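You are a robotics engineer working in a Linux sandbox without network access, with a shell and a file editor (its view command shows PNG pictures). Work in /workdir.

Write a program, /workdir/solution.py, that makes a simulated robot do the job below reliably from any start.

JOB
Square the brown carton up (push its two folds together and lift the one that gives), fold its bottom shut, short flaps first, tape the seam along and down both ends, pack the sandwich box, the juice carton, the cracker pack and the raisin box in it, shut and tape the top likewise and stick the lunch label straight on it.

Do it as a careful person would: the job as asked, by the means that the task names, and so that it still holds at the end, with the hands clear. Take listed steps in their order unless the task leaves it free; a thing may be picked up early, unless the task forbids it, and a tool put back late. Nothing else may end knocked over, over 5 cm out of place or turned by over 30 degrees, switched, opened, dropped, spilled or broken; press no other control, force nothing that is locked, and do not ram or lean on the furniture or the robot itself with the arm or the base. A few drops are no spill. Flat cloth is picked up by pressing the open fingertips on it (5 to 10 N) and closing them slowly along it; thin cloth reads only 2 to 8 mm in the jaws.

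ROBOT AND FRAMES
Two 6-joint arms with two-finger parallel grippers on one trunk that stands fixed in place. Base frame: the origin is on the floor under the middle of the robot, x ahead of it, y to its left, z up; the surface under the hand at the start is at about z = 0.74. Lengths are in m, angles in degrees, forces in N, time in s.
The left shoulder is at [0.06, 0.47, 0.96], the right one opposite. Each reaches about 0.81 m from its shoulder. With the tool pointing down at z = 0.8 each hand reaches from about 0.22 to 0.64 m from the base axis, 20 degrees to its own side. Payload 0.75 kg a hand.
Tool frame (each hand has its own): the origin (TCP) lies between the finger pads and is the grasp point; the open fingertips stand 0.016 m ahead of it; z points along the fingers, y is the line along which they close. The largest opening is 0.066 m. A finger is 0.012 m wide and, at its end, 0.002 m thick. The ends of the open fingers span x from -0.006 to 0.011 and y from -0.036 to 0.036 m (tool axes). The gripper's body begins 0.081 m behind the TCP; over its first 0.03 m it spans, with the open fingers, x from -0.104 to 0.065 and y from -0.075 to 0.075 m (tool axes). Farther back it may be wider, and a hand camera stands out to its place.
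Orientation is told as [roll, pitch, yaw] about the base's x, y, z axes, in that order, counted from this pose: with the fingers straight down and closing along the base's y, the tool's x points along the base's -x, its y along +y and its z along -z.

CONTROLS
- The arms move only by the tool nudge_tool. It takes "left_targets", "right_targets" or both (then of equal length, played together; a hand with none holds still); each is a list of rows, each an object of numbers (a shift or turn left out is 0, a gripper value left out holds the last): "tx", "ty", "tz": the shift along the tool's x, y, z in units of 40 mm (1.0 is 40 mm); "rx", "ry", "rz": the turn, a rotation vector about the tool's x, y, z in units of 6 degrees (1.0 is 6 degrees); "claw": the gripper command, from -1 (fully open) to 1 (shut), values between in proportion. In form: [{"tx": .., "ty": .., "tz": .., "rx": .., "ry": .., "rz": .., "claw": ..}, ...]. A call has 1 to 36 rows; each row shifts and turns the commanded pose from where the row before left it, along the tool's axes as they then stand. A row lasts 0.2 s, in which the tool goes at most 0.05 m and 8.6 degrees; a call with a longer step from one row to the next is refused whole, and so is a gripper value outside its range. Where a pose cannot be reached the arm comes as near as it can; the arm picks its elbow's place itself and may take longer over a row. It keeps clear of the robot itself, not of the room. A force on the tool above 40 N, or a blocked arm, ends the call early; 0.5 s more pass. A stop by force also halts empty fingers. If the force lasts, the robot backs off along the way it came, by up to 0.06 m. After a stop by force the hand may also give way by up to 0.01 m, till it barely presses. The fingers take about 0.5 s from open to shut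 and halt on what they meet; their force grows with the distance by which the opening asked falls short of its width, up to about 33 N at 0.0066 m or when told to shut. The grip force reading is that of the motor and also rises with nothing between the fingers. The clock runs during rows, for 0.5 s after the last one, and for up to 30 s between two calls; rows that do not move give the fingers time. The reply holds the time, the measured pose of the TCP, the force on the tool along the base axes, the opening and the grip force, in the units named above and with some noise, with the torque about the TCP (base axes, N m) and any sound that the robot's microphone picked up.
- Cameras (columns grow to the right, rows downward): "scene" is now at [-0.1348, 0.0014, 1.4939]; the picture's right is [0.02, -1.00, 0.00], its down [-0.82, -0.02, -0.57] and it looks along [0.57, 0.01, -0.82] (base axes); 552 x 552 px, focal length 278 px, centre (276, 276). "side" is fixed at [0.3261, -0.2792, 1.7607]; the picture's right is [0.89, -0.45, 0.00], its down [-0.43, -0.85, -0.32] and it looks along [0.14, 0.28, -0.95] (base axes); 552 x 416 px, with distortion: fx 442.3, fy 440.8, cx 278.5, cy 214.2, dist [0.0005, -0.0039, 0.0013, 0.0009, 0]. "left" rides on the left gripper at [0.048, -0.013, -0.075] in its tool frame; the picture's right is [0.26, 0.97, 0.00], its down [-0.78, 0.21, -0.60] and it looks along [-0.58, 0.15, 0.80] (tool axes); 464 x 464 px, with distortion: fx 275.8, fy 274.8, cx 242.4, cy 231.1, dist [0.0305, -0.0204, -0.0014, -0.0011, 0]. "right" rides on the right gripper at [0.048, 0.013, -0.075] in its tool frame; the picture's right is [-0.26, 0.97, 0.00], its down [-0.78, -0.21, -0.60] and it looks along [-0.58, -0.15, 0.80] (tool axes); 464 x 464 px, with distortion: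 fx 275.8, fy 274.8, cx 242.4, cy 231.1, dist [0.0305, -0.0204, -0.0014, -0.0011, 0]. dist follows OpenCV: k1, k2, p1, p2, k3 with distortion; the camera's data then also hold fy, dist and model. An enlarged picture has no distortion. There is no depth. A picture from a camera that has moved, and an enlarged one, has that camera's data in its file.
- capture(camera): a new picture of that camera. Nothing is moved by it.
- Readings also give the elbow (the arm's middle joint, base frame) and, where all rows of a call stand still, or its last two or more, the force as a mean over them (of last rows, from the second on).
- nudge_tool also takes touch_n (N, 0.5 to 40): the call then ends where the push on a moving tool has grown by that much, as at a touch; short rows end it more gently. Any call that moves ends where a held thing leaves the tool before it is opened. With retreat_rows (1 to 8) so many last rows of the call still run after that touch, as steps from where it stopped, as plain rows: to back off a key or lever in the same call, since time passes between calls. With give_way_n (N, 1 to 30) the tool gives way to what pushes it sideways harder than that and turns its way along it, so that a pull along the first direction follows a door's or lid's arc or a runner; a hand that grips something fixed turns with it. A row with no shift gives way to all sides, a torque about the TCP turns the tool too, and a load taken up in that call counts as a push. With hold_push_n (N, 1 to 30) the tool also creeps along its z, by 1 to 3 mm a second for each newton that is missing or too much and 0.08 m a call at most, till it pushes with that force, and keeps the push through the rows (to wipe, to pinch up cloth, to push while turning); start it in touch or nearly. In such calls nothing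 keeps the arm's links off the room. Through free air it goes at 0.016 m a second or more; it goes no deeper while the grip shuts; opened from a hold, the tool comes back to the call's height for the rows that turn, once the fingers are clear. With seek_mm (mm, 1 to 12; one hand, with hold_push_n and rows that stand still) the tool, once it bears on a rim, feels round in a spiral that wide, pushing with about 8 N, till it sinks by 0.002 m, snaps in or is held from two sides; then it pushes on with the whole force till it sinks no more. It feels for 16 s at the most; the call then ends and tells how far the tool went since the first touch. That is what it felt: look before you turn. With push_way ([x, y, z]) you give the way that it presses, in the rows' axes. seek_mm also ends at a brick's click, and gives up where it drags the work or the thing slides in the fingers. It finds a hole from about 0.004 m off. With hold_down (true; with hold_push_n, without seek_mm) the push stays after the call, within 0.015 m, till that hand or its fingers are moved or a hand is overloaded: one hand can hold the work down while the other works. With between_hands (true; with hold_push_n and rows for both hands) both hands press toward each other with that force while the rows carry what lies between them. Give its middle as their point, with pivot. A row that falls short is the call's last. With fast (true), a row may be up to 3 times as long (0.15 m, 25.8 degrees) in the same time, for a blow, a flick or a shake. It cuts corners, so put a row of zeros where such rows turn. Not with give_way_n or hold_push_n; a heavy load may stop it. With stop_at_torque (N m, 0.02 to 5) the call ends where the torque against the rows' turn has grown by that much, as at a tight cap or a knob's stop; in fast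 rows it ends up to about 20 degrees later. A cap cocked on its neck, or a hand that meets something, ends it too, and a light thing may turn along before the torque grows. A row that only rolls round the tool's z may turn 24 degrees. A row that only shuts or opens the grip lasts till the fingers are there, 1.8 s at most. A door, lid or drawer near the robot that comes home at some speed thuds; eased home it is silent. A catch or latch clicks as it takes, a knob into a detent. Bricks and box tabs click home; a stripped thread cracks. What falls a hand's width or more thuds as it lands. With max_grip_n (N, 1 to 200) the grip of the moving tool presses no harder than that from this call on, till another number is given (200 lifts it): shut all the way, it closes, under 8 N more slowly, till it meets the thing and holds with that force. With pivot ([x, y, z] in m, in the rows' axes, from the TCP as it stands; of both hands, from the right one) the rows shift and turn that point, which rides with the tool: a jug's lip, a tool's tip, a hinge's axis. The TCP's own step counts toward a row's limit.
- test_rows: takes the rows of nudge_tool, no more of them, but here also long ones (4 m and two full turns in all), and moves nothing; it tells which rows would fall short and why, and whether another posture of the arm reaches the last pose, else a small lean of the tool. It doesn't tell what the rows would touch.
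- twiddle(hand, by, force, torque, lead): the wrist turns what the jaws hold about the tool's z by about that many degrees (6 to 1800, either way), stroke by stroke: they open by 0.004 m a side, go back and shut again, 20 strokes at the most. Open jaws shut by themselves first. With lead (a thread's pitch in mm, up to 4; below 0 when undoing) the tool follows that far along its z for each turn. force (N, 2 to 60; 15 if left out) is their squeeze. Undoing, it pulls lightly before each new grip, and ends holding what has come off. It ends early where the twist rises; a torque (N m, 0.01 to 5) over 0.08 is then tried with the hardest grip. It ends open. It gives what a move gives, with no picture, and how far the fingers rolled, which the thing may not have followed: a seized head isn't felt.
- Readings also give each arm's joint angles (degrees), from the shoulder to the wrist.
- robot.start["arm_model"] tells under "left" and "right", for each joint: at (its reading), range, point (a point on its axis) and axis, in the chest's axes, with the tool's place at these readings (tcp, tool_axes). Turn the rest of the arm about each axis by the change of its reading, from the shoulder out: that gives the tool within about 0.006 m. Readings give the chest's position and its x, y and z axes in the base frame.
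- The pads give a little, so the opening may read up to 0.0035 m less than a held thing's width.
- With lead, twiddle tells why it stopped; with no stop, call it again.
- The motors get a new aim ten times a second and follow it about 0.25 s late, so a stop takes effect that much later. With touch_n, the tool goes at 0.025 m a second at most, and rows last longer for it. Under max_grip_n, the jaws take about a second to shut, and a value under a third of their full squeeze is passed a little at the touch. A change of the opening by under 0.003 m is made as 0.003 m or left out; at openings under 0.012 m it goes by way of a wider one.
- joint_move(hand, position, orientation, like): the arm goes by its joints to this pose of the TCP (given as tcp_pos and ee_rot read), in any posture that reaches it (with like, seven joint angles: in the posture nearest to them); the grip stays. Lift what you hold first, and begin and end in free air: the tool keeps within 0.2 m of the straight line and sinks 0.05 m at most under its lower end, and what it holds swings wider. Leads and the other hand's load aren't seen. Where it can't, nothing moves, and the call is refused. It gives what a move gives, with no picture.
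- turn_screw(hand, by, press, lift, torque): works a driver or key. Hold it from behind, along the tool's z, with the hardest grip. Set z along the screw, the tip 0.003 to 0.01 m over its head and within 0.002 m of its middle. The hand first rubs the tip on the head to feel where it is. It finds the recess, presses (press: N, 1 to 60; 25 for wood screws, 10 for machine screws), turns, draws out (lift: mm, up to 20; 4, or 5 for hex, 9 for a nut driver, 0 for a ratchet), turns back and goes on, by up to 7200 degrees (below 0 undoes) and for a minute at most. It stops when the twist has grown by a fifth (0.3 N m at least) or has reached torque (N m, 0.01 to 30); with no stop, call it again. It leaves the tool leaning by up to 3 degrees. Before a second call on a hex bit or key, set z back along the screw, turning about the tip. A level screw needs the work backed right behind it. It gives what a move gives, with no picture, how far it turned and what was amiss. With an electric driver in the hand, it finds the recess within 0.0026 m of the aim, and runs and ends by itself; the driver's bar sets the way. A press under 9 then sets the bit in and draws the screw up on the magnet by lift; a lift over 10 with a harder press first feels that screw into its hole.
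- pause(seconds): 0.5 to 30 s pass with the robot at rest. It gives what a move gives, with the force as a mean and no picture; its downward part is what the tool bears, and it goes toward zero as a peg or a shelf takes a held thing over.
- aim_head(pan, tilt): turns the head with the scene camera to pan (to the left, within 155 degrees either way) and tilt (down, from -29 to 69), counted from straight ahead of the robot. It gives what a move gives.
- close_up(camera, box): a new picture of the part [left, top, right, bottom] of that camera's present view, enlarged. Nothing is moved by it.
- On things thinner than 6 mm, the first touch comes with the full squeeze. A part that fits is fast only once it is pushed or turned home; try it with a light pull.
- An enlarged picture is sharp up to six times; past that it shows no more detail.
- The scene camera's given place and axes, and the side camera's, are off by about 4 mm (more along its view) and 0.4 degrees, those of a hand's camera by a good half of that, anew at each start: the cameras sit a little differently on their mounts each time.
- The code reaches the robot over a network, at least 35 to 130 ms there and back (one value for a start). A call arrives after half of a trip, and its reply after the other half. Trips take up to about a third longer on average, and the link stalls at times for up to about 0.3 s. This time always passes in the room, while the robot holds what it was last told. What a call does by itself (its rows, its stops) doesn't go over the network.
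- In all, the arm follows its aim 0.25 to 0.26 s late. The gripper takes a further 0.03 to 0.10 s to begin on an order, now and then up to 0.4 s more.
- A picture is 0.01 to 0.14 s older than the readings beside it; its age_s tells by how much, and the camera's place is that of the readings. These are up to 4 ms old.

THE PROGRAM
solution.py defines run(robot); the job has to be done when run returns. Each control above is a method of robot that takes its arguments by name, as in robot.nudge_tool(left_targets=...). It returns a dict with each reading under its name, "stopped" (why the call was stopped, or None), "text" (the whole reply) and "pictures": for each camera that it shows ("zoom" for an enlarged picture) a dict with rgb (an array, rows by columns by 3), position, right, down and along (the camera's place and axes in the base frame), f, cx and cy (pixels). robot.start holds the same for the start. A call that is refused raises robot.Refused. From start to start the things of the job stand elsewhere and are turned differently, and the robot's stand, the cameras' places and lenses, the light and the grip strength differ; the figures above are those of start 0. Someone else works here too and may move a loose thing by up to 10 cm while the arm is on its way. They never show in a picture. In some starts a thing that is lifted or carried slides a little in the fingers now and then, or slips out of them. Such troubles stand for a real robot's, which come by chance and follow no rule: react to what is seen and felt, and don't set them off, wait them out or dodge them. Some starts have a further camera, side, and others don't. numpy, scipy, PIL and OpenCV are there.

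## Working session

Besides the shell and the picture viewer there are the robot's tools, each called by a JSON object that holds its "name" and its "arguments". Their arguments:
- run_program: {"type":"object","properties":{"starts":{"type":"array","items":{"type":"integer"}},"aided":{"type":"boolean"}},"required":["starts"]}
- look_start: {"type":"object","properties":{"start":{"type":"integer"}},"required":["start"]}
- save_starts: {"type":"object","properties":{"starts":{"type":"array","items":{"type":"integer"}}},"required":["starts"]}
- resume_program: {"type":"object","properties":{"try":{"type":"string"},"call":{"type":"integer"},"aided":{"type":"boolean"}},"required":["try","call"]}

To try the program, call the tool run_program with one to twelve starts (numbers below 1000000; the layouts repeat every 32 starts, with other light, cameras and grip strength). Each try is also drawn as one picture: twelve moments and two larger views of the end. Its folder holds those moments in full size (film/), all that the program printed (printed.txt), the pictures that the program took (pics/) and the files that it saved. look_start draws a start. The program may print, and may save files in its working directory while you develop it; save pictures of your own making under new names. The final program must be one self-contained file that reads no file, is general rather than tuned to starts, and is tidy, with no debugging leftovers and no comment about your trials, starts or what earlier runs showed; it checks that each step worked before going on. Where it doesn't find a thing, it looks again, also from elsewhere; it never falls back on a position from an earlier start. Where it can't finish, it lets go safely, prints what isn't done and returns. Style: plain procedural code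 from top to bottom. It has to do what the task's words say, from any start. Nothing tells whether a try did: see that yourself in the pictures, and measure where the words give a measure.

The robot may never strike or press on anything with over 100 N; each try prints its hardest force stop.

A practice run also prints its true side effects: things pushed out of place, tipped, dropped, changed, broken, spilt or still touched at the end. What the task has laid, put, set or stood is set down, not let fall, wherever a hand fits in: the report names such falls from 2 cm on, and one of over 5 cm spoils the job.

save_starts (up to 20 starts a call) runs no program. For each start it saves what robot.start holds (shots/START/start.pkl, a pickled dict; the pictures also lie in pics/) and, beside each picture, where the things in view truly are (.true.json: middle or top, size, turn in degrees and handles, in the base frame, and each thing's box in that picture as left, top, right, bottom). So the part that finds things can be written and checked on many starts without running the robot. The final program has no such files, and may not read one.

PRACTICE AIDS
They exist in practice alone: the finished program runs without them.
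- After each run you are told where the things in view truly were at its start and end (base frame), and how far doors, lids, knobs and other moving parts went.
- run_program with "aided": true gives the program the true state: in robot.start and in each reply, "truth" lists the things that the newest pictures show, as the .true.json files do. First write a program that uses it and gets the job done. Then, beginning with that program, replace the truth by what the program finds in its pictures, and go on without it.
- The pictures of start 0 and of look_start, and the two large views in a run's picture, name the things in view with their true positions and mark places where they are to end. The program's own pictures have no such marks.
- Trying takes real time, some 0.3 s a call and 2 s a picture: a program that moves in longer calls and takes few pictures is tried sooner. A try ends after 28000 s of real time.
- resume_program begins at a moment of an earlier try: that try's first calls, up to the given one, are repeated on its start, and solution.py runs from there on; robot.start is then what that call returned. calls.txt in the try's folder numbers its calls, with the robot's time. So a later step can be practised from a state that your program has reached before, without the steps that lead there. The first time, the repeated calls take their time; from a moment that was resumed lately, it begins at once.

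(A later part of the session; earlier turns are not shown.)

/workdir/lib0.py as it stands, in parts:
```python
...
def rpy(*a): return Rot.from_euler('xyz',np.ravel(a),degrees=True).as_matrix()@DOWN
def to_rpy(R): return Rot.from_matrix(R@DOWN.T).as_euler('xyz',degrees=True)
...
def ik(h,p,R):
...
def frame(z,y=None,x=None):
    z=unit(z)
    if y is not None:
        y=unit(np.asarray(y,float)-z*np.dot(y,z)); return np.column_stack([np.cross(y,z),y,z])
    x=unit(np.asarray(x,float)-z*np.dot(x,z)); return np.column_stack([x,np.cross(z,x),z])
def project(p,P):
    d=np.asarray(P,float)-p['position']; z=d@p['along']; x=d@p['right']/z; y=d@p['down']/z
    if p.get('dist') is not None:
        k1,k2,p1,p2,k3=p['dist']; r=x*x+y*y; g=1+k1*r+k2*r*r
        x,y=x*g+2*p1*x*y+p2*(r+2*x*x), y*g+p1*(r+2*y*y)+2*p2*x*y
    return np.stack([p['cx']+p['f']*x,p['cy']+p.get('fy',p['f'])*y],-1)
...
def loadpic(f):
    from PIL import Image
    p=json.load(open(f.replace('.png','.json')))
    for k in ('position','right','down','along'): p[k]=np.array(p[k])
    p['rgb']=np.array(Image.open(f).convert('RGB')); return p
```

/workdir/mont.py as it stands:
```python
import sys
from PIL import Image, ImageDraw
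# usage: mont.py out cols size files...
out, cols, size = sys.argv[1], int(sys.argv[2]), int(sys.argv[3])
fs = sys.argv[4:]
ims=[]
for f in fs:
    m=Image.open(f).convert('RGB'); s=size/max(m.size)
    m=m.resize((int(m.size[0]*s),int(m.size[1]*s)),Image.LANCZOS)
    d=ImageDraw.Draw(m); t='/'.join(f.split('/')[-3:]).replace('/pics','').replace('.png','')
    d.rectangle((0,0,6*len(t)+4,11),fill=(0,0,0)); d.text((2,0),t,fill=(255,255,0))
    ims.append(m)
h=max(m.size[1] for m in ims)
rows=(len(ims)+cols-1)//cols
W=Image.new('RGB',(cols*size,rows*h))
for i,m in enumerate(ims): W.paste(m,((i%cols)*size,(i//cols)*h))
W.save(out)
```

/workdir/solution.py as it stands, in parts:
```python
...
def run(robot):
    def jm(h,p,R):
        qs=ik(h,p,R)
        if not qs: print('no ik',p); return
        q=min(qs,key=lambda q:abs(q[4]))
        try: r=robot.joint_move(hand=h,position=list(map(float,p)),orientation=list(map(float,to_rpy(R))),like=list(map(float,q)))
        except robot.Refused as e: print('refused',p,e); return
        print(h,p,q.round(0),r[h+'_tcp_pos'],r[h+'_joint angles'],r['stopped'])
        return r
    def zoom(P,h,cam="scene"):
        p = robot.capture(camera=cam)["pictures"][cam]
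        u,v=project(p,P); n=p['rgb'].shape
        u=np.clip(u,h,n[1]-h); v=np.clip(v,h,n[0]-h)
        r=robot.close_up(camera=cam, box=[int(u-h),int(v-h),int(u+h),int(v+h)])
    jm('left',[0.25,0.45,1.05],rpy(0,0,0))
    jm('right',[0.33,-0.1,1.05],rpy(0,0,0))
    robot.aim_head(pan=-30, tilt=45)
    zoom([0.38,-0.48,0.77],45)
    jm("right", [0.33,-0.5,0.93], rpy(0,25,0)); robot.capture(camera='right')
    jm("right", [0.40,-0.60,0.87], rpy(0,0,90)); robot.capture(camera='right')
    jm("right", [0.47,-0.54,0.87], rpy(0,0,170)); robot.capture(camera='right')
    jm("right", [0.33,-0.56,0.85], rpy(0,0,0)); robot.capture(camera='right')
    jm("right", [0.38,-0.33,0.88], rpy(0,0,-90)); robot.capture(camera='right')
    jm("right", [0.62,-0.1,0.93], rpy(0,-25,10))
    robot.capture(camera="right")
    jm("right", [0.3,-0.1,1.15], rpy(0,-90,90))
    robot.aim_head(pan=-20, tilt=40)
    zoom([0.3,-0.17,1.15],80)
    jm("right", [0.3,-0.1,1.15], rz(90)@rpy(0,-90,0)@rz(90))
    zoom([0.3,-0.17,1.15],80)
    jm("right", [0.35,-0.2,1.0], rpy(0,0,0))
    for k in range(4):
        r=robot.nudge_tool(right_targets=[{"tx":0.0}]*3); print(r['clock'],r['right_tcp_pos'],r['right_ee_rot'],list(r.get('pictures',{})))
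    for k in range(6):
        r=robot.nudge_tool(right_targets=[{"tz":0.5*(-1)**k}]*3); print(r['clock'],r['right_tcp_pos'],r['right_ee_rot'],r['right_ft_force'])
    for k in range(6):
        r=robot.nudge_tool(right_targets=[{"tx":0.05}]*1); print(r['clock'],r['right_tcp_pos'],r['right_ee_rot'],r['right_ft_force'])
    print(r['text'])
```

View /workdir/v/a.png

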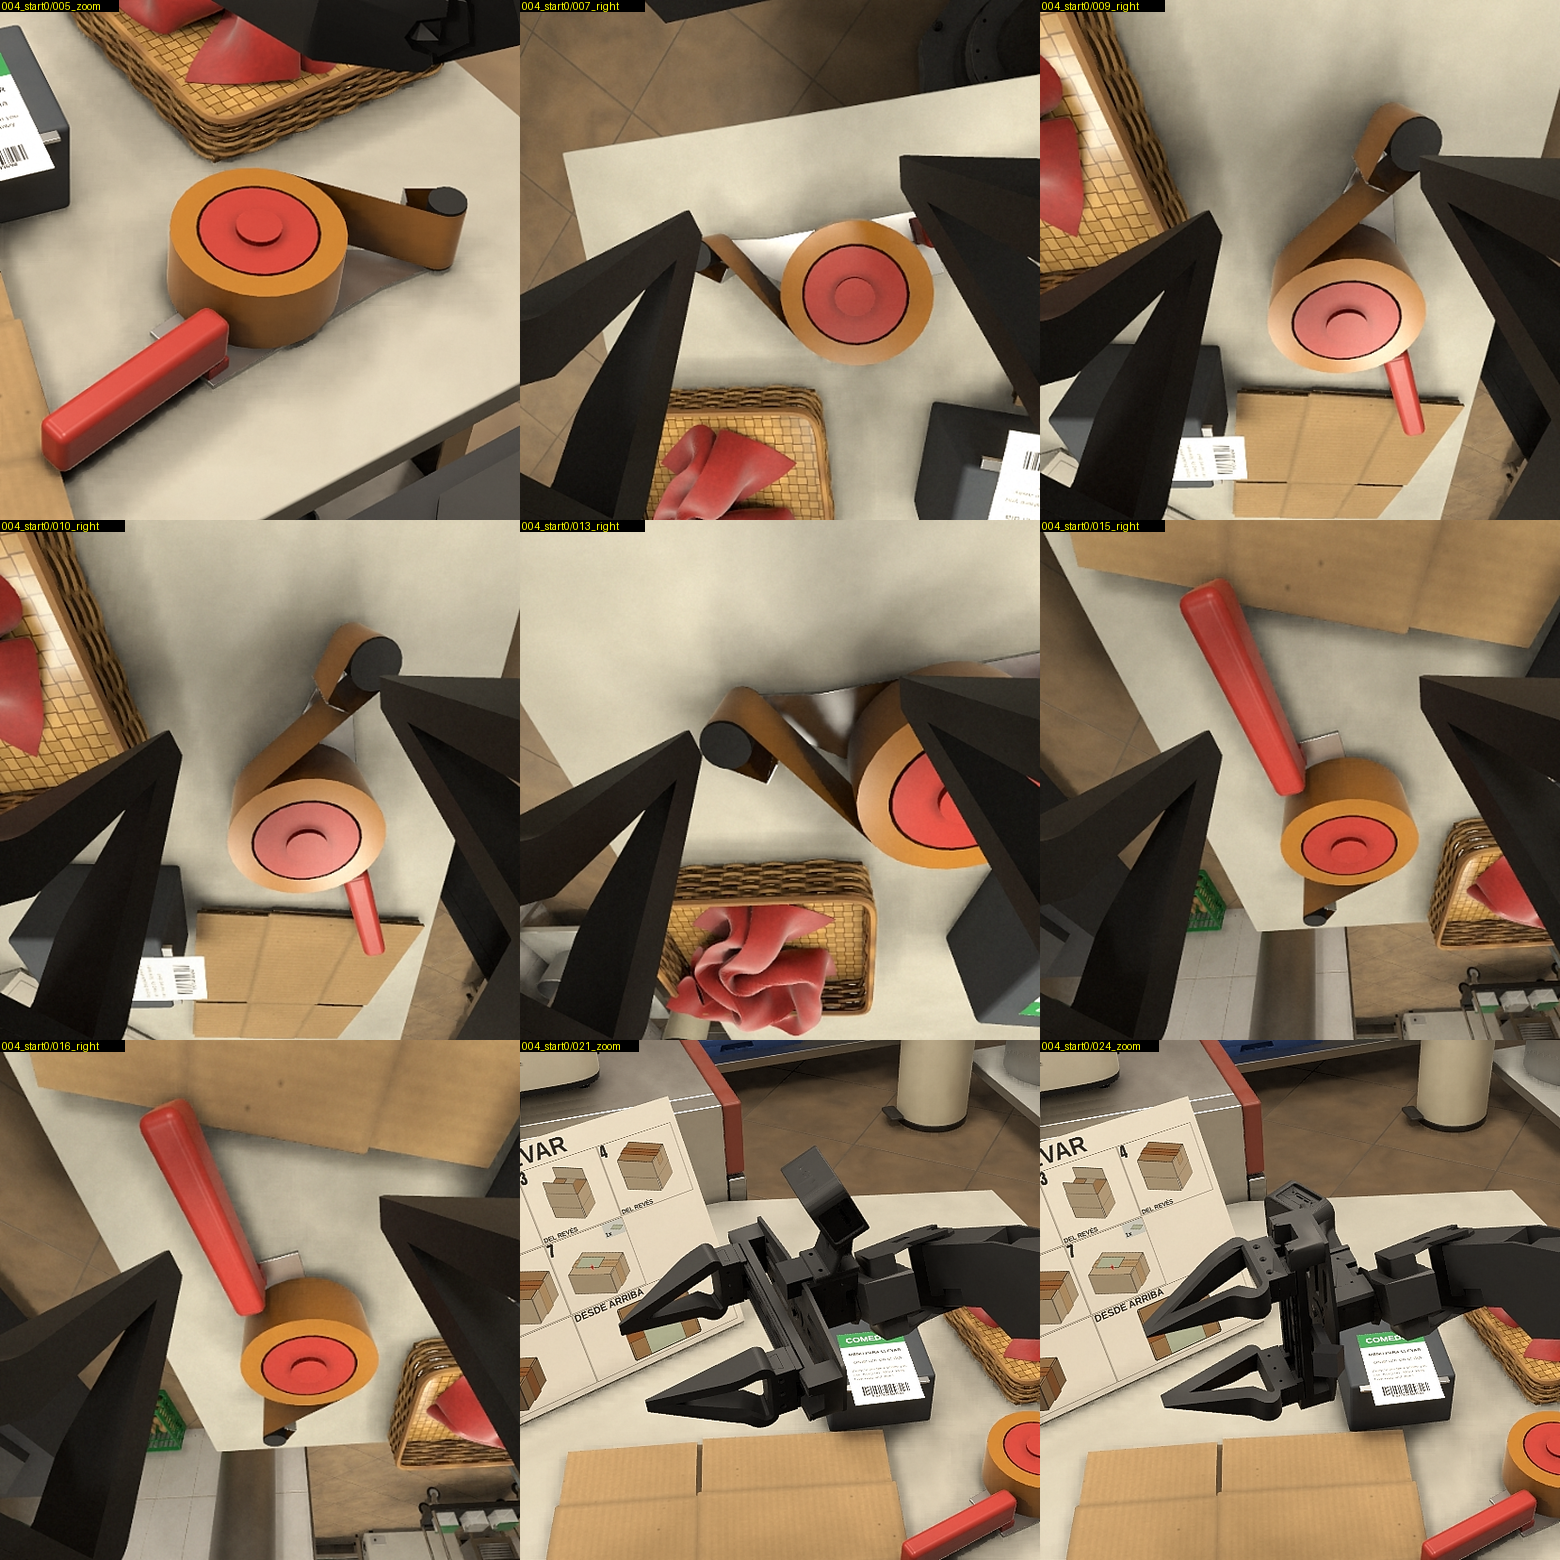

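```bash
cd /workdir; python3 - <<'E'
from lib0 import *
from PIL import Image, ImageDraw
import cv2
# ortho views of the gun at heights, in gun frame
c=np.array([0.372,-0.45]); a=np.radians(-80); ex=np.array([np.cos(a),np.sin(a)]); ey=np.array([-np.sin(a),np.cos(a)])
def ortho(f,z,s=3000):
    p=loadpic(f)
    X,Y=np.meshgrid(np.arange(-0.2,0.17,1/s),np.arange(0.1,-0.07,-1/s))
    P=np.dstack([c[0]+X*ex[0]+Y*ey[0],c[1]+X*ex[1]+Y*ey[1],np.full_like(X,z)])
    uv=project(p,P).astype(np.float32)-0.5
    im=cv2.remap(p['rgb'],uv[...,0],uv[...,1],cv2.INTER_CUBIC)
    im=Image.fromarray(im); d=ImageDraw.Draw(im)
    for x in np.arange(-0.2,0.17,0.02):
        for y in np.arange(-0.06,0.1,0.02):
            u,v=(x+0.2)*s,(0.1-y)*s; d.ellipse((u-1,v-1,u+1,v+1),fill=(0,255,0))
        d.text(((x+0.2)*s,2),f'{x*1000:.0f}',fill=(0,0,255))
    for y in np.arange(-0.06,0.1,0.02): d.text((2,(0.1-y)*s),f'{y*1000:.0f}',fill=(0,0,255))
    return np.array(im)
Image.fromarray(np.vstack([ortho('runs/004_start0/pics/005_zoom.png',z) for z in (0.794,0.742)]+[ortho('runs/004_start0/pics/009_right.png',0.794)])).save('v/a.png')
E
```

```text
(no output)
```

View /workdir/v/a.png

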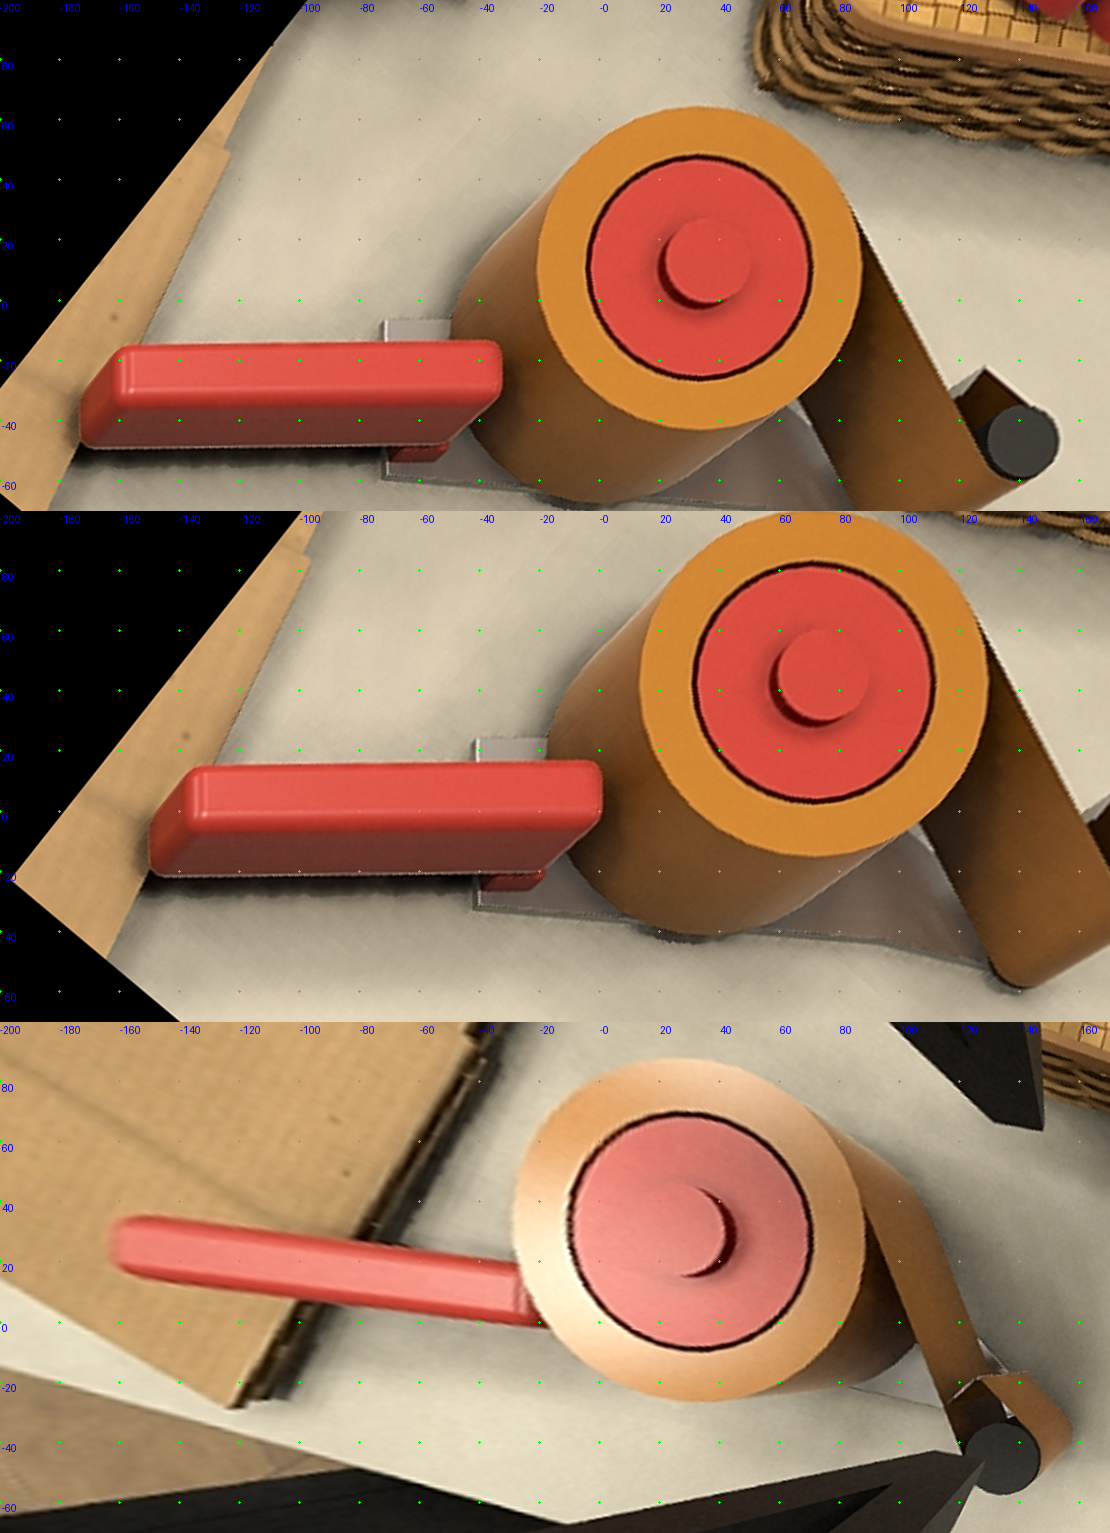

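```bash
cd /workdir; python3 - <<'E'
from lib0 import *
from PIL import Image, ImageDraw
import cv2
def ortho(f,z=0.75,s=290):
    p=loadpic(f)
    Y,X=np.meshgrid(np.arange(0.68,-0.68,-1/s),np.arange(0.9,0.08,-1/s))
    P=np.dstack([X,Y,np.full_like(X,z)])
    uv=project(p,P).astype(np.float32)-0.5
    im=Image.fromarray(cv2.remap(p['rgb'],uv[...,0],uv[...,1],cv2.INTER_CUBIC)); d=ImageDraw.Draw(im)
    for x in np.arange(0.1,0.9,0.1):
        for y in np.arange(-0.6,0.7,0.1):
            u,v=(0.68-y)*s,(0.9-x)*s; d.ellipse((u-1,v-1,u+1,v+1),fill=(0,0,255) if abs(y)<.01 or abs(x-.4)<.01 else (0,200,0))
    d.text((2,2),f.split('/')[1],fill=(255,255,0))
    return np.array(im)
ims=[ortho(f'shots/{s}/pics/000_scene.png') for s in range(16)]
Image.fromarray(np.vstack([np.hstack(ims[i:i+4]) for i in range(0,16,4)])).save('v/a.png')
E
```

```text
(no output)
```

View /workdir/v/a.png

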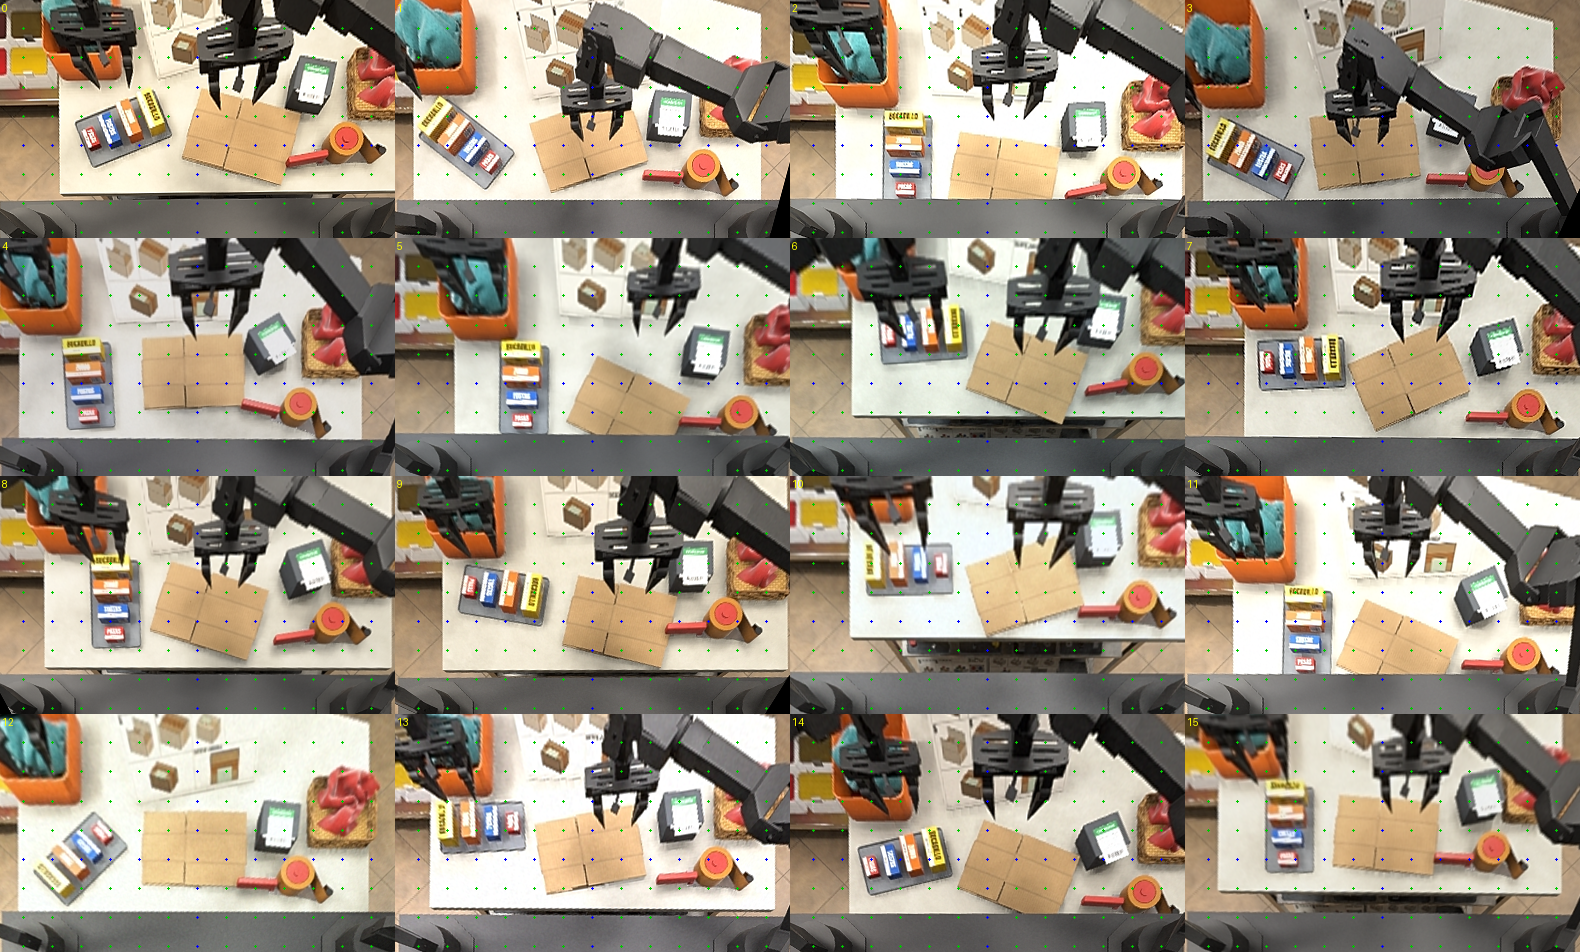

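```bash
cd /workdir; cat > lib1.py <<'E'

G={'cmd':{},'claw':{'left':-1.,'right':-1.},'truth':{}}
HANDS=('left','right')
def note(r):
    G['r']=r
    t=r.get('truth')
    if t:
        for x in (t['things'] if isinstance(t,dict) else t): G['truth'][x['name'].replace('brown carton ','')]=dict(x,t=r.get('clock',0))
    if 'left_tcp_pos' in r: G['m']=r
    return r
def call(name,**k):
    G['n']=G.get('n',0)+1
    return note(getattr(G['robot'],name)(**k))
def meas(h): return np.array(G['m'][h+'_tcp_pos']),rpy(G['m'][h+'_ee_rot'])
def qnow(h): return np.array(G['m'][h+'_joint angles'])
def init(robot):
    G['robot']=robot; note(robot.start)
    for h in HANDS:
        G['cmd'][h]=meas(h); G['claw'][h]=claw_of(G['m'][h+'_gripper_width'])
def claw_of(w): return float(np.clip(1-2*w/0.066,-1,1))
def fl(v): return [float(x) for x in v]
def jmove(h,p,R,like=None):
    qs=ik(h,p,R)
    if not qs: raise RuntimeError(f'no ik {h} {p}')
    ref=qnow(h) if like is None else np.array(like)
    q=min(qs,key=lambda q:np.abs(q-ref).sum())
    r=call('joint_move',hand=h,position=fl(p),orientation=fl(to_rpy(R)),like=fl(q))
    G['cmd'][h]=(np.array(p,float),R)
    if r['stopped']: print('JSTOP',r['stopped']); G['cmd'][h]=meas(h)
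    return r
def between(a,b,t):
    return a[0]+(np.asarray(b[0])-a[0])*t, a[1]@Rot.from_rotvec(Rot.from_matrix(a[1].T@b[1]).as_rotvec()*t).as_matrix()
def ang(A,B): return np.degrees(Rot.from_matrix(A.T@B).magnitude())
def go(left=None,right=None,v=0.1,w=35,claw=None,hold=0,**opt):
    """left/right: pose or list of poses (equal counts)."""
    ways={h:([x] if isinstance(x,tuple) else list(x)) for h,x in (('left',left),('right',right)) if x is not None}
    claw=claw or {}
    for h in claw:
        if h not in ways: ways[h]=[G['cmd'][h]]*max([1]+[len(x) for x in ways.values()])
    cur={h:G['cmd'][h] for h in ways}; seq={h:[] for h in ways}
    for i in range(len(next(iter(ways.values())))):
        n=max(1,int(np.ceil(max(max(np.linalg.norm(ways[h][i][0]-cur[h][0])/(0.2*v),ang(ways[h][i][1],cur[h][1])/(0.2*w)) for h in ways)-1e-6)))
        for h in ways:
            seq[h]+=[between(cur[h],ways[h][i],(k+1)/n) for k in range(n)]; cur[h]=seq[h][-1]
    for h in ways:
        seq[h]+=[cur[h]]*hold
        bad=[p for p,R in seq[h] if not ik(h,p,R)]
        if bad: print('UNREACH',h,len(bad),bad[0])
    N=len(next(iter(seq.values())))
    for i in range(0,N,36):
        args={}
        for h in ways:
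            rows=[]; a=G['cmd'][h]
            for b in seq[h][i:i+36]:
                t=a[1].T@(b[0]-a[0])/0.04; q=np.degrees(Rot.from_matrix(a[1].T@b[1]).as_rotvec())/6
                row=dict(zip(('tx','ty','tz','rx','ry','rz'),fl(np.r_[t,q])))
                if h in claw: row['claw']=float(claw[h]); G['claw'][h]=claw[h]
                rows.append(row); a=b
            args[h+'_targets']=rows; G['cmd'][h]=a
        r=call('nudge_tool',**args,**opt)
        if r['stopped']:
            print('  STOP',G['n'],r['stopped'])
            for h in ways: G['cmd'][h]=meas(h)
            break
    return r
def shift(h,d): return (G['cmd'][h][0]+d,G['cmd'][h][1])
def st(*hs):
    for h in hs or HANDS:
        p,R=meas(h); m=G['m']
        print(f"  [{G.get('n',0)}] {h[0]} p{p} d{(p-G['cmd'][h][0])*1000} a{ang(R,G['cmd'][h][1]):.1f} F{m[h+'_ft_force']} w{m[h+'_gripper_width']} q{np.round(qnow(h)).astype(int)}")
def pic(cam='scene'): return call('capture',camera=cam)['pictures'][cam]
def zoom(P,half,cam='scene'):
    """half: metres"""
    p=G.get('base_'+cam) if cam in('scene','side') else None
    if p is None: p=G['base_'+cam]=pic(cam)
    u,v=project(p,P); n=p['rgb'].shape; h=int(min(half*p['f']/((P-p['position'])@p['along']),200))
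    u=np.clip(u,h,n[1]-h); v=np.clip(v,h,n[0]-h)
    return call('close_up',camera=cam,box=[int(u-h),int(v-h),int(u+h),int(v+h)])['pictures']['zoom']
def head(pan,tilt):
    call('aim_head',pan=pan,tilt=tilt); G['base_scene']=None
def tr(tag=''):
    T=G['truth']; c=T.get('brown carton',{})
    s=' '.join(f"{''.join(w[0] for w in n.split())}={t['now']:.0f}" for n,t in sorted(T.items()) if 'now' in t and t['t']==max(x['t'] for x in T.values()))
    print(f"[{G.get('n',0)}] {tag} c{c.get('centre')} y{c.get('yaw')} t{c.get('tilt')} {s}")
def save(name): pickle.dump({k:G[k] for k in ('cmd','claw','truth') }|{'x':G.get('x')},open('/workdir/ck_'+name+'.pkl','wb')); print('CK',name,G.get('n'))
def load(name): G.update(pickle.load(open('/workdir/ck_'+name+'.pkl','rb')))
Z=np.array([0,0,1.]); X=np.array([1.,0,0]); Y=np.array([0,1.,0])
def sind(a): return np.sin(np.radians(a))
def cosd(a): return np.cos(np.radians(a))
def tip(P,R,d=0.016): return (np.asarray(P,float)-R[:,2]*d,R)
E
cat > exp.py <<'E'
def run(robot):
    init(robot)
    c=G['truth']['brown carton']; C=np.array(c['centre']); C[2]=0.74
    u=np.array([cosd(c['yaw']),sind(c['yaw']),0]); w=np.cross(Z,u)
    A=C-0.105*u; B=C+0.105*u; F=C+0.255*u
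    head(0,50)
    RL=frame(u*sind(40)-Z*cosd(40),x=-u); RR=frame(-u*sind(35)-Z*cosd(35),x=u)
    print(ik('left',*tip(A,RL)),ik('right',*tip(F,RR)))
    jmove('left',*tip(A-0.02*u+0.12*Z,RL)); jmove('right',*tip(F+0.02*u+0.15*Z,RR))
    go(tip(A-0.02*u+0.03*Z,RL),tip(F+0.02*u+0.03*Z,RR)); st()
    r=go(left=shift('left',-0.05*Z),touch_n=4); st('left'); print(r['text'][:200])
    go(left=shift('left',0*Z),hold=2); st('left')
    r=go(right=shift('right',-0.05*Z),touch_n=4); st('right')
    go(right=shift('right',0*Z),hold=2); st('right')
    zoom(C+0.07*u+0.05*Z,0.28)
    go(shift('left',0.002*Z),shift('right',0.002*Z)); st()
    go(shift('left',0.02*u),shift('right',-0.028*u),v=0.03); st()
    zoom(C+0.07*u+0.05*Z,0.28); tr()
    p0=G['cmd']['right'][0]
    def arc(a): return (p0+0.15*((cosd(a)-1)*u+sind(a)*Z),RR)
    for a0,a1 in ((0,10),(10,30),(30,60),(60,90)):
        go(right=[arc(a) for a in np.linspace(a0,a1,6)[1:]],v=0.05); st()
        zoom(C+0.07*u+0.05*Z,0.28); tr(a1)
    go(right=shift('right',0.08*u+0.02*Z),v=0.05)
    zoom(C+0.07*u+0.05*Z,0.28); tr('free')
    call('pause',seconds=5)
    zoom(C+0.07*u+0.05*Z,0.28); tr('free')
E
cat lib0.py lib1.py exp.py > solution.py
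```

```text
(no output)
```

{"name": "run_program", "arguments": {"starts": [7], "aided": true}}

```text
start 7: the program ran to its end; ended at 34 s after 25 calls; force stops 0; side effects: none; picture: runs/005_start7/film.png
truly, at the start (base frame, m): brown carton middle [0.394, -0.022, 0.742], turned -67.0 degrees; sandwich box middle [0.474, 0.171, 0.764], turned -177.0 degrees; brown carton inside top [0.353, -0.039, 0.818], turned -67.0 degrees; juice carton middle [0.47, 0.248, 0.763], turned -177.0 degrees; cracker pack middle [0.466, 0.321, 0.758], turned -177.0 degrees; raisin box middle [0.463, 0.391, 0.755], turned -177.0 degrees; lunch label middle [0.47, -0.383, 0.815], turned -74.0 degrees; lunch tray middle [0.469, 0.278, 0.745], turned -177.0 degrees; brown carton left bottom flap middle [0.304, -0.027, 0.748], turned to 0.0 degrees (shut 90.0, open 0.0); brown carton front bottom flap middle [0.312, -0.057, 0.742], turned to 0.0 degrees (shut 90.0, open 0.0); brown carton left top flap middle [0.461, 0.039, 0.748], turned to 0.0 degrees (shut 90.0, open 0.0); brown carton left wall middle [0.382, 0.006, 0.748], turned to 2.0 degrees (shut 90.0, open 0.0); brown carton back bottom flap middle [0.371, -0.195, 0.751], turned to 0.0 degrees (shut 90.0, open 0.0); brown carton front top flap middle [0.476, 0.013, 0.742], turned to 0.0 degrees (shut 90.0, open 0.0); brown carton back wall middle [0.453, -0.16, 0.751], turned to 178.0 degrees (shut 90.0, open 0.0); brown carton back top flap middle [0.534, -0.125, 0.751], turned to 0.0 degrees (shut 90.0, open 0.0)
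truly, at the end (base frame, m): brown carton middle [0.394, -0.022, 0.742], turned -67.0 degrees; sandwich box middle [0.474, 0.171, 0.764], turned -177.0 degrees; brown carton inside top [0.353, -0.039, 0.818], turned -67.0 degrees; juice carton middle [0.47, 0.248, 0.763], turned -177.0 degrees; cracker pack middle [0.466, 0.321, 0.758], turned -177.0 degrees; raisin box middle [0.463, 0.391, 0.755], turned -177.0 degrees; lunch label middle [0.47, -0.383, 0.815], turned -74.0 degrees; brown carton left wall middle [0.382, 0.006, 0.748], turned to 2.0 degrees (shut 90.0, open 0.0); brown carton left top flap middle [0.461, 0.039, 0.748], turned to 0.0 degrees (shut 90.0, open 0.0); brown carton left bottom flap middle [0.304, -0.027, 0.748], turned to 0.0 degrees (shut 90.0, open 0.0); brown carton front top flap middle [0.476, 0.013, 0.742], turned to 0.0 degrees (shut 90.0, open 0.0); brown carton front bottom flap middle [0.312, -0.057, 0.742], turned to 0.0 degrees (shut 90.0, open 0.0); brown carton back wall middle [0.453, -0.16, 0.751], turned to 178.0 degrees (shut 90.0, open 0.0); lunch tray middle [0.469, 0.278, 0.745], turned -177.0 degrees; brown carton back bottom flap middle [0.371, -0.195, 0.751], turned to 0.0 degrees (shut 90.0, open 0.0); brown carton back top flap middle [0.534, -0.125, 0.751], turned to 0.0 degrees (shut 90.0, open 0.0)
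truly, parts that move: brown carton left bottom flap turns from 90 (shut) to 0 (open) degrees: 0 at the start, 0 to 0 on the way, 0 at the end; brown carton front bottom flap turns from 90 (shut) to 0 (open) degrees: 0 at the start, 0 to 0 on the way, 0 at the end; brown carton left top flap turns from 90 (shut) to 0 (open) degrees: 0 at the start, 0 to 0 on the way, 0 at the end; brown carton left wall turns from 90 (shut) to 0 (open) degrees: 2 at the start, 2 to 2 on the way, 2 at the end; brown carton back bottom flap turns from 90 (shut) to 0 (open) degrees: 0 at the start, 0 to 0 on the way, 0 at the end; brown carton front top flap turns from 90 (shut) to 0 (open) degrees: 0 at the start, 0 to 0 on the way, 0 at the end; brown carton back wall turns from 90 (shut) to 0 (open) degrees: 178 at the start, 178 to 178 on the way, 178 at the end; brown carton back top flap turns from 90 (shut) to 0 (open) degrees: 0 at the start, 0 to 0 on the way, 0 at the end
.9, 3.2] w0.0659 q[  47   32    0  123  132   17 -149]
  STOP 7 stopped in row 1 (right hand): the force on the tool changed by as much as was asked; the commanded pose now lies on the row's line, as far along as the tool got
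  [7] r p[ 0.5057 -0.2774  0.8007] d[0. 0. 0.] a0.0 F[-0.8, 0.9, -0.2] w0.0659 q[  10   44    0   81   38   69 -118]
  [8] r p[ 0.5056 -0.2775  0.8007] d[-0.1 -0.1  0. ] a0.1 F[-1.5, 0.9, -0.2] w0.0659 q[  10   44    0   81   38   69 -118]
  [11] l p[0.338  0.1075 0.7569] d[-0.2  0.  -2. ] a0.4 F[1.1, -3.2, -2.8] w0.0659 q[  47   32    0  123  132   17 -148]
  [11] r p[ 0.5051 -0.2778  0.8009] d[-0.6 -0.4 -1.8] a0.4 F[-1.8, 0.0, -1.4] w0.0659 q[  10   44    0   81   38   69 -118]
  [12] l p[0.3463 0.0912 0.7611] d[0.2854 2.1101 2.2   ] a0.2 F[-4.4, 5.5, 4.7] w0.0659 q[  48   33    0  119  127   16 -142]
  [12] r p[ 0.493  -0.2543  0.7947] d[-1.7595 -2.6741 -8.    ] a1.0 F[11.6, 2.1, -5.5] w0.0659 q[  13   44    0   83   39   67 -116]
[13]  c[0.394, -0.022, 0.742] y-67.0 t0 
  [14] l p[0.346  0.0908 0.761 ] d[-0.0146  1.7101  2.1   ] a0.2 F[-3.9, 5.0, 2.0] w0.0659 q[  48   33    0  119  127   16 -142]
  [14] r p[ 0.4908 -0.253   0.8183] d[ -3.0691  -3.4718 -10.4472] a1.3 F[1.4, 0.5, -6.0] w0.0659 q[  13   41    0   82   37   69 -117]
[15] 10 c[0.394, -0.022, 0.742] y-67.0 t0 
  [16] l p[0.3461 0.0905 0.761 ] d[0.0854 1.4101 2.1   ] a0.1 F[-2.7, 3.2, 2.5] w0.0659 q[  48   33    0  119  127   15 -142]
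  [16] r p[ 0.4839 -0.2367  0.8663] d[ -3.0073  -3.5728 -11.4   ] a1.4 F[1.8, 1.4, -5.6] w0.0659 q[  15   36    0   82   36   73 -112]
[17] 30 c[0.394, -0.022, 0.742] y-67.0 t0 
  [18] l p[0.3463 0.0903 0.7611] d[0.2854 1.2101 2.2   ] a0.1 F[-1.4, 4.0, 2.4] w0.0659 q[  48   33    0  119  127   15 -142]
  [18] r p[ 0.4634 -0.1862  0.9202] d[ -2.0547  -3.612  -12.4038] a1.3 F[1.7, 0.2, -5.7] w0.0659 q[  22   31    0   79   36   75 -102]
[19] 60 c[0.394, -0.022, 0.742] y-67.0 t0 bbf=0 btf=0 bw=178 fbf=0 ftf=0 lbf=0 ltf=0 lw=2
  [20] l p[0.3465 0.09   0.7611] d[0.4854 0.9101 2.2   ] a0.1 F[-2.1, 3.5, 1.3] w0.0659 q[  48   33    0  119  127   15 -142]
  [20] r p[ 0.4332 -0.1174  0.9451] d[-2.9499 -3.8499 -7.6   ] a1.2 F[-2.4, -1.7, -2.3] w0.0659 q[ 31  30   0  76  36  74 -92]
[21] 90 c[0.394, -0.022, 0.742] y-67.0 t0 bbf=0 btf=0 bw=178 fbf=0 ftf=0 lbf=0 ltf=0 lw=2
[23] free c[0.394, -0.022, 0.742] y-67.0 t0 bbf=0 btf=0 bw=178 fbf=0 ftf=0 lbf=0 ltf=0 lw=2
[25] free c[0.394, -0.022, 0.742] y-67.0 t0 bbf=0 btf=0 bw=178 fbf=0 ftf=0 lbf=0 ltf=0 lw=2
```

```bash
cd /workdir; head -12 runs/005_start7/printed.txt | cut -c1-250; python3 mont.py v/a.png 2 600 runs/005_start7/pics/01[03]_zoom.png
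```

```text
[array([  48.2679,   34.9865,    0.    ,  117.6388,  132.3765,   16.2264, -148.0999]), array([ 48.2679,  34.9865,   0.    , 117.6388, -47.6235, -16.2264,  31.9001])] [array([  11.6513,   48.8213,    0.    ,   81.9748,   39.0236,   63.2715, -123.7947]
  [4] l p[0.3401 0.1058 0.779 ] d[-1.0401  3.2699 -3.2567] a0.7 F[-1.7, 1.0, 3.7] w0.0659 q[  47   28    0  123  125   15 -141]
  [4] r p[ 0.5058 -0.2789  0.801 ] d[ 0.7631  4.6865 17.8936] a4.2 F[-10.5, -3.2, 31.0] w0.0659 q[  10   44    0   81   38   69 -118]
  STOP 5 stopped in row 2 (left hand): the force on the tool changed by as much as was asked; the commanded pose now lies on the row's line, as far along as the tool got
  [5] l p[0.3382 0.1075 0.7569] d[0. 0. 0.] a0.0 F[-1.0, 0.1, -0.7] w0.0659 q[  47   32    0  123  133   18 -149]
clock: 9.9
left_tcp_pos: [0.3382, 0.1075, 0.7569]
left_ee_rot: [-0.9, -39.2, -66.0]
left_ft_force: [-1.0, 0.1, -0.7]
left_moment: [-0.31, 0.01, 0.06]
left_gripper_width: 0.0659
left_gripper_force: 0.1Traceback (most recent call last):
  File "/workdir/mont.py", line 8, in <module>
    m=Image.open(f).convert('RGB'); s=size/max(m.size)
      ~~~~~~~~~~^^^
    fp = builtins.open(filename, "rb")
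FileNotFoundError: [Errno 2] No such file or directory: 'runs/005_start7/pics/01[03]_zoom.png'
```

View /workdir/v/a.png

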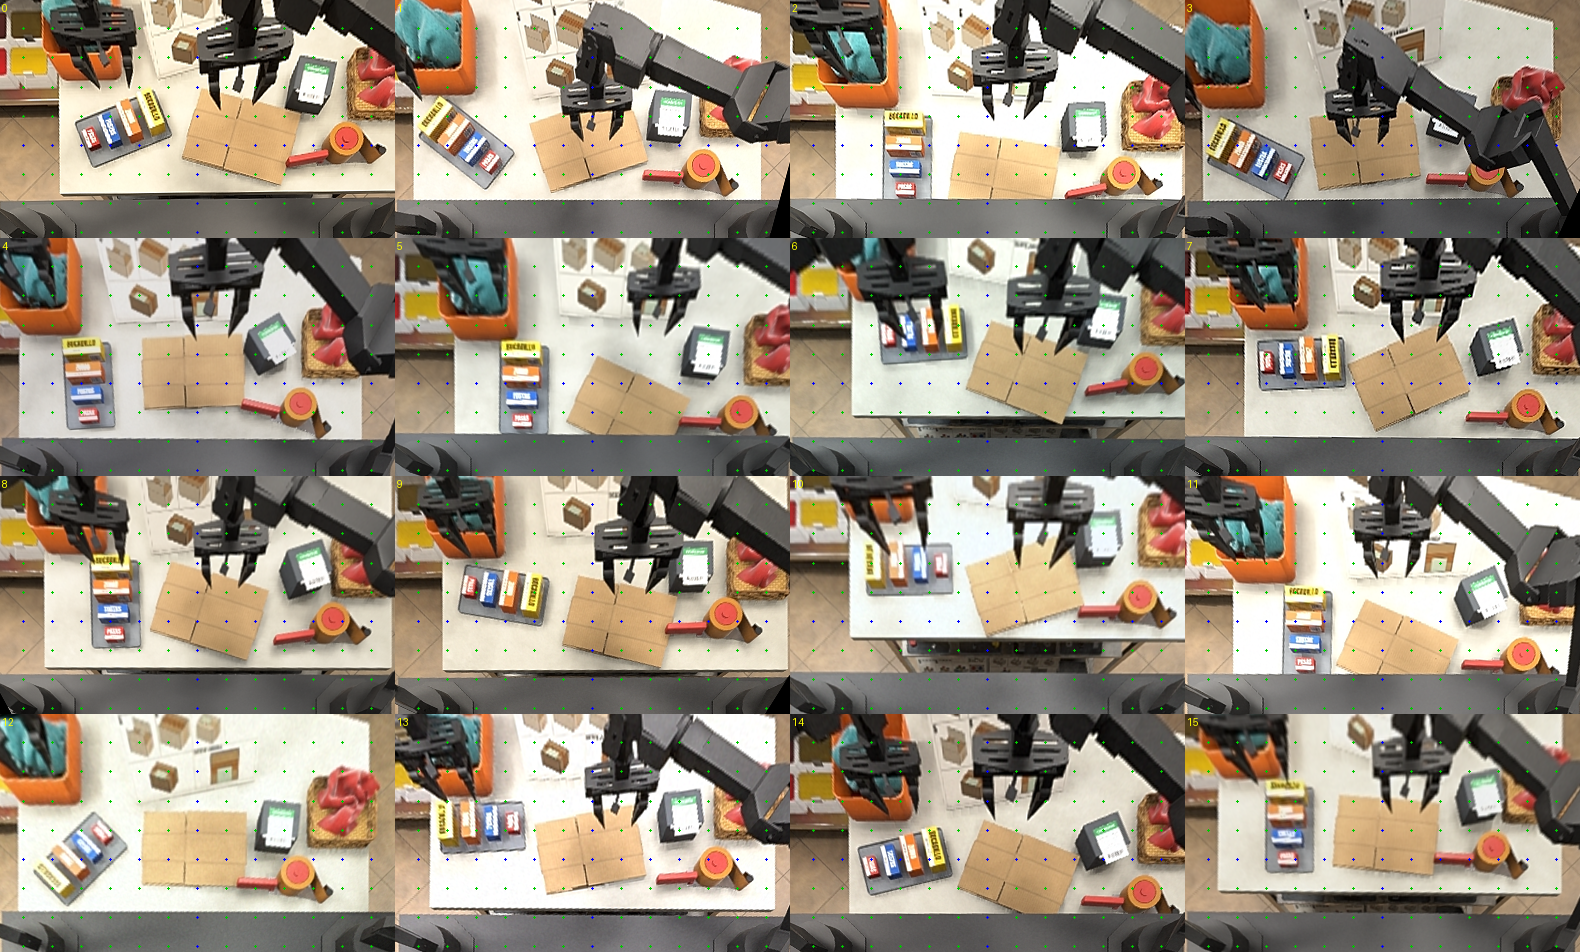

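```bash
cd /workdir; cat > zz.sh <<'E'
#!/bin/bash
# zz.sh cols size sel : montage of the newest run's non-start pictures; sel = sed range on the list
d=$(ls -d runs/* | tail -1); rm -f v/a.png
fs=$(ls $d/pics/*.png | grep -v -e 000_ | grep -E "${4:-zoom|left|right}" | sed -n "${3:-1,\$}p")
python3 mont.py v/a.png ${1:-3} ${2:-450} $fs
E
chmod +x zz.sh; ./zz.sh 2 600 1,2; cat runs/005_start7/calls.txt | tr '\n' ';'
```

```text
1 1.1 s aim_head;2 3.3 s joint_move;3 6.3 s joint_move;4 8.1 s nudge_tool;5 9.9 s nudge_tool;6 11.1 s nudge_tool;7 12.2 s nudge_tool;8 13.4 s nudge_tool;9 13.5 s capture;10 13.5 s close_up;11 14.3 s nudge_tool;12 15.9 s nudge_tool;13 16.0 s close_up;14 17.6 s nudge_tool;15 17.6 s close_up;16 20.3 s nudge_tool;17 20.4 s close_up;18 22.9 s nudge_tool;19 23.0 s close_up;20 25.6 s nudge_tool;21 25.6 s close_up;22 28.0 s nudge_tool;23 28.1 s close_up;24 33.6 s pause;25 33.7 s close_up;
```

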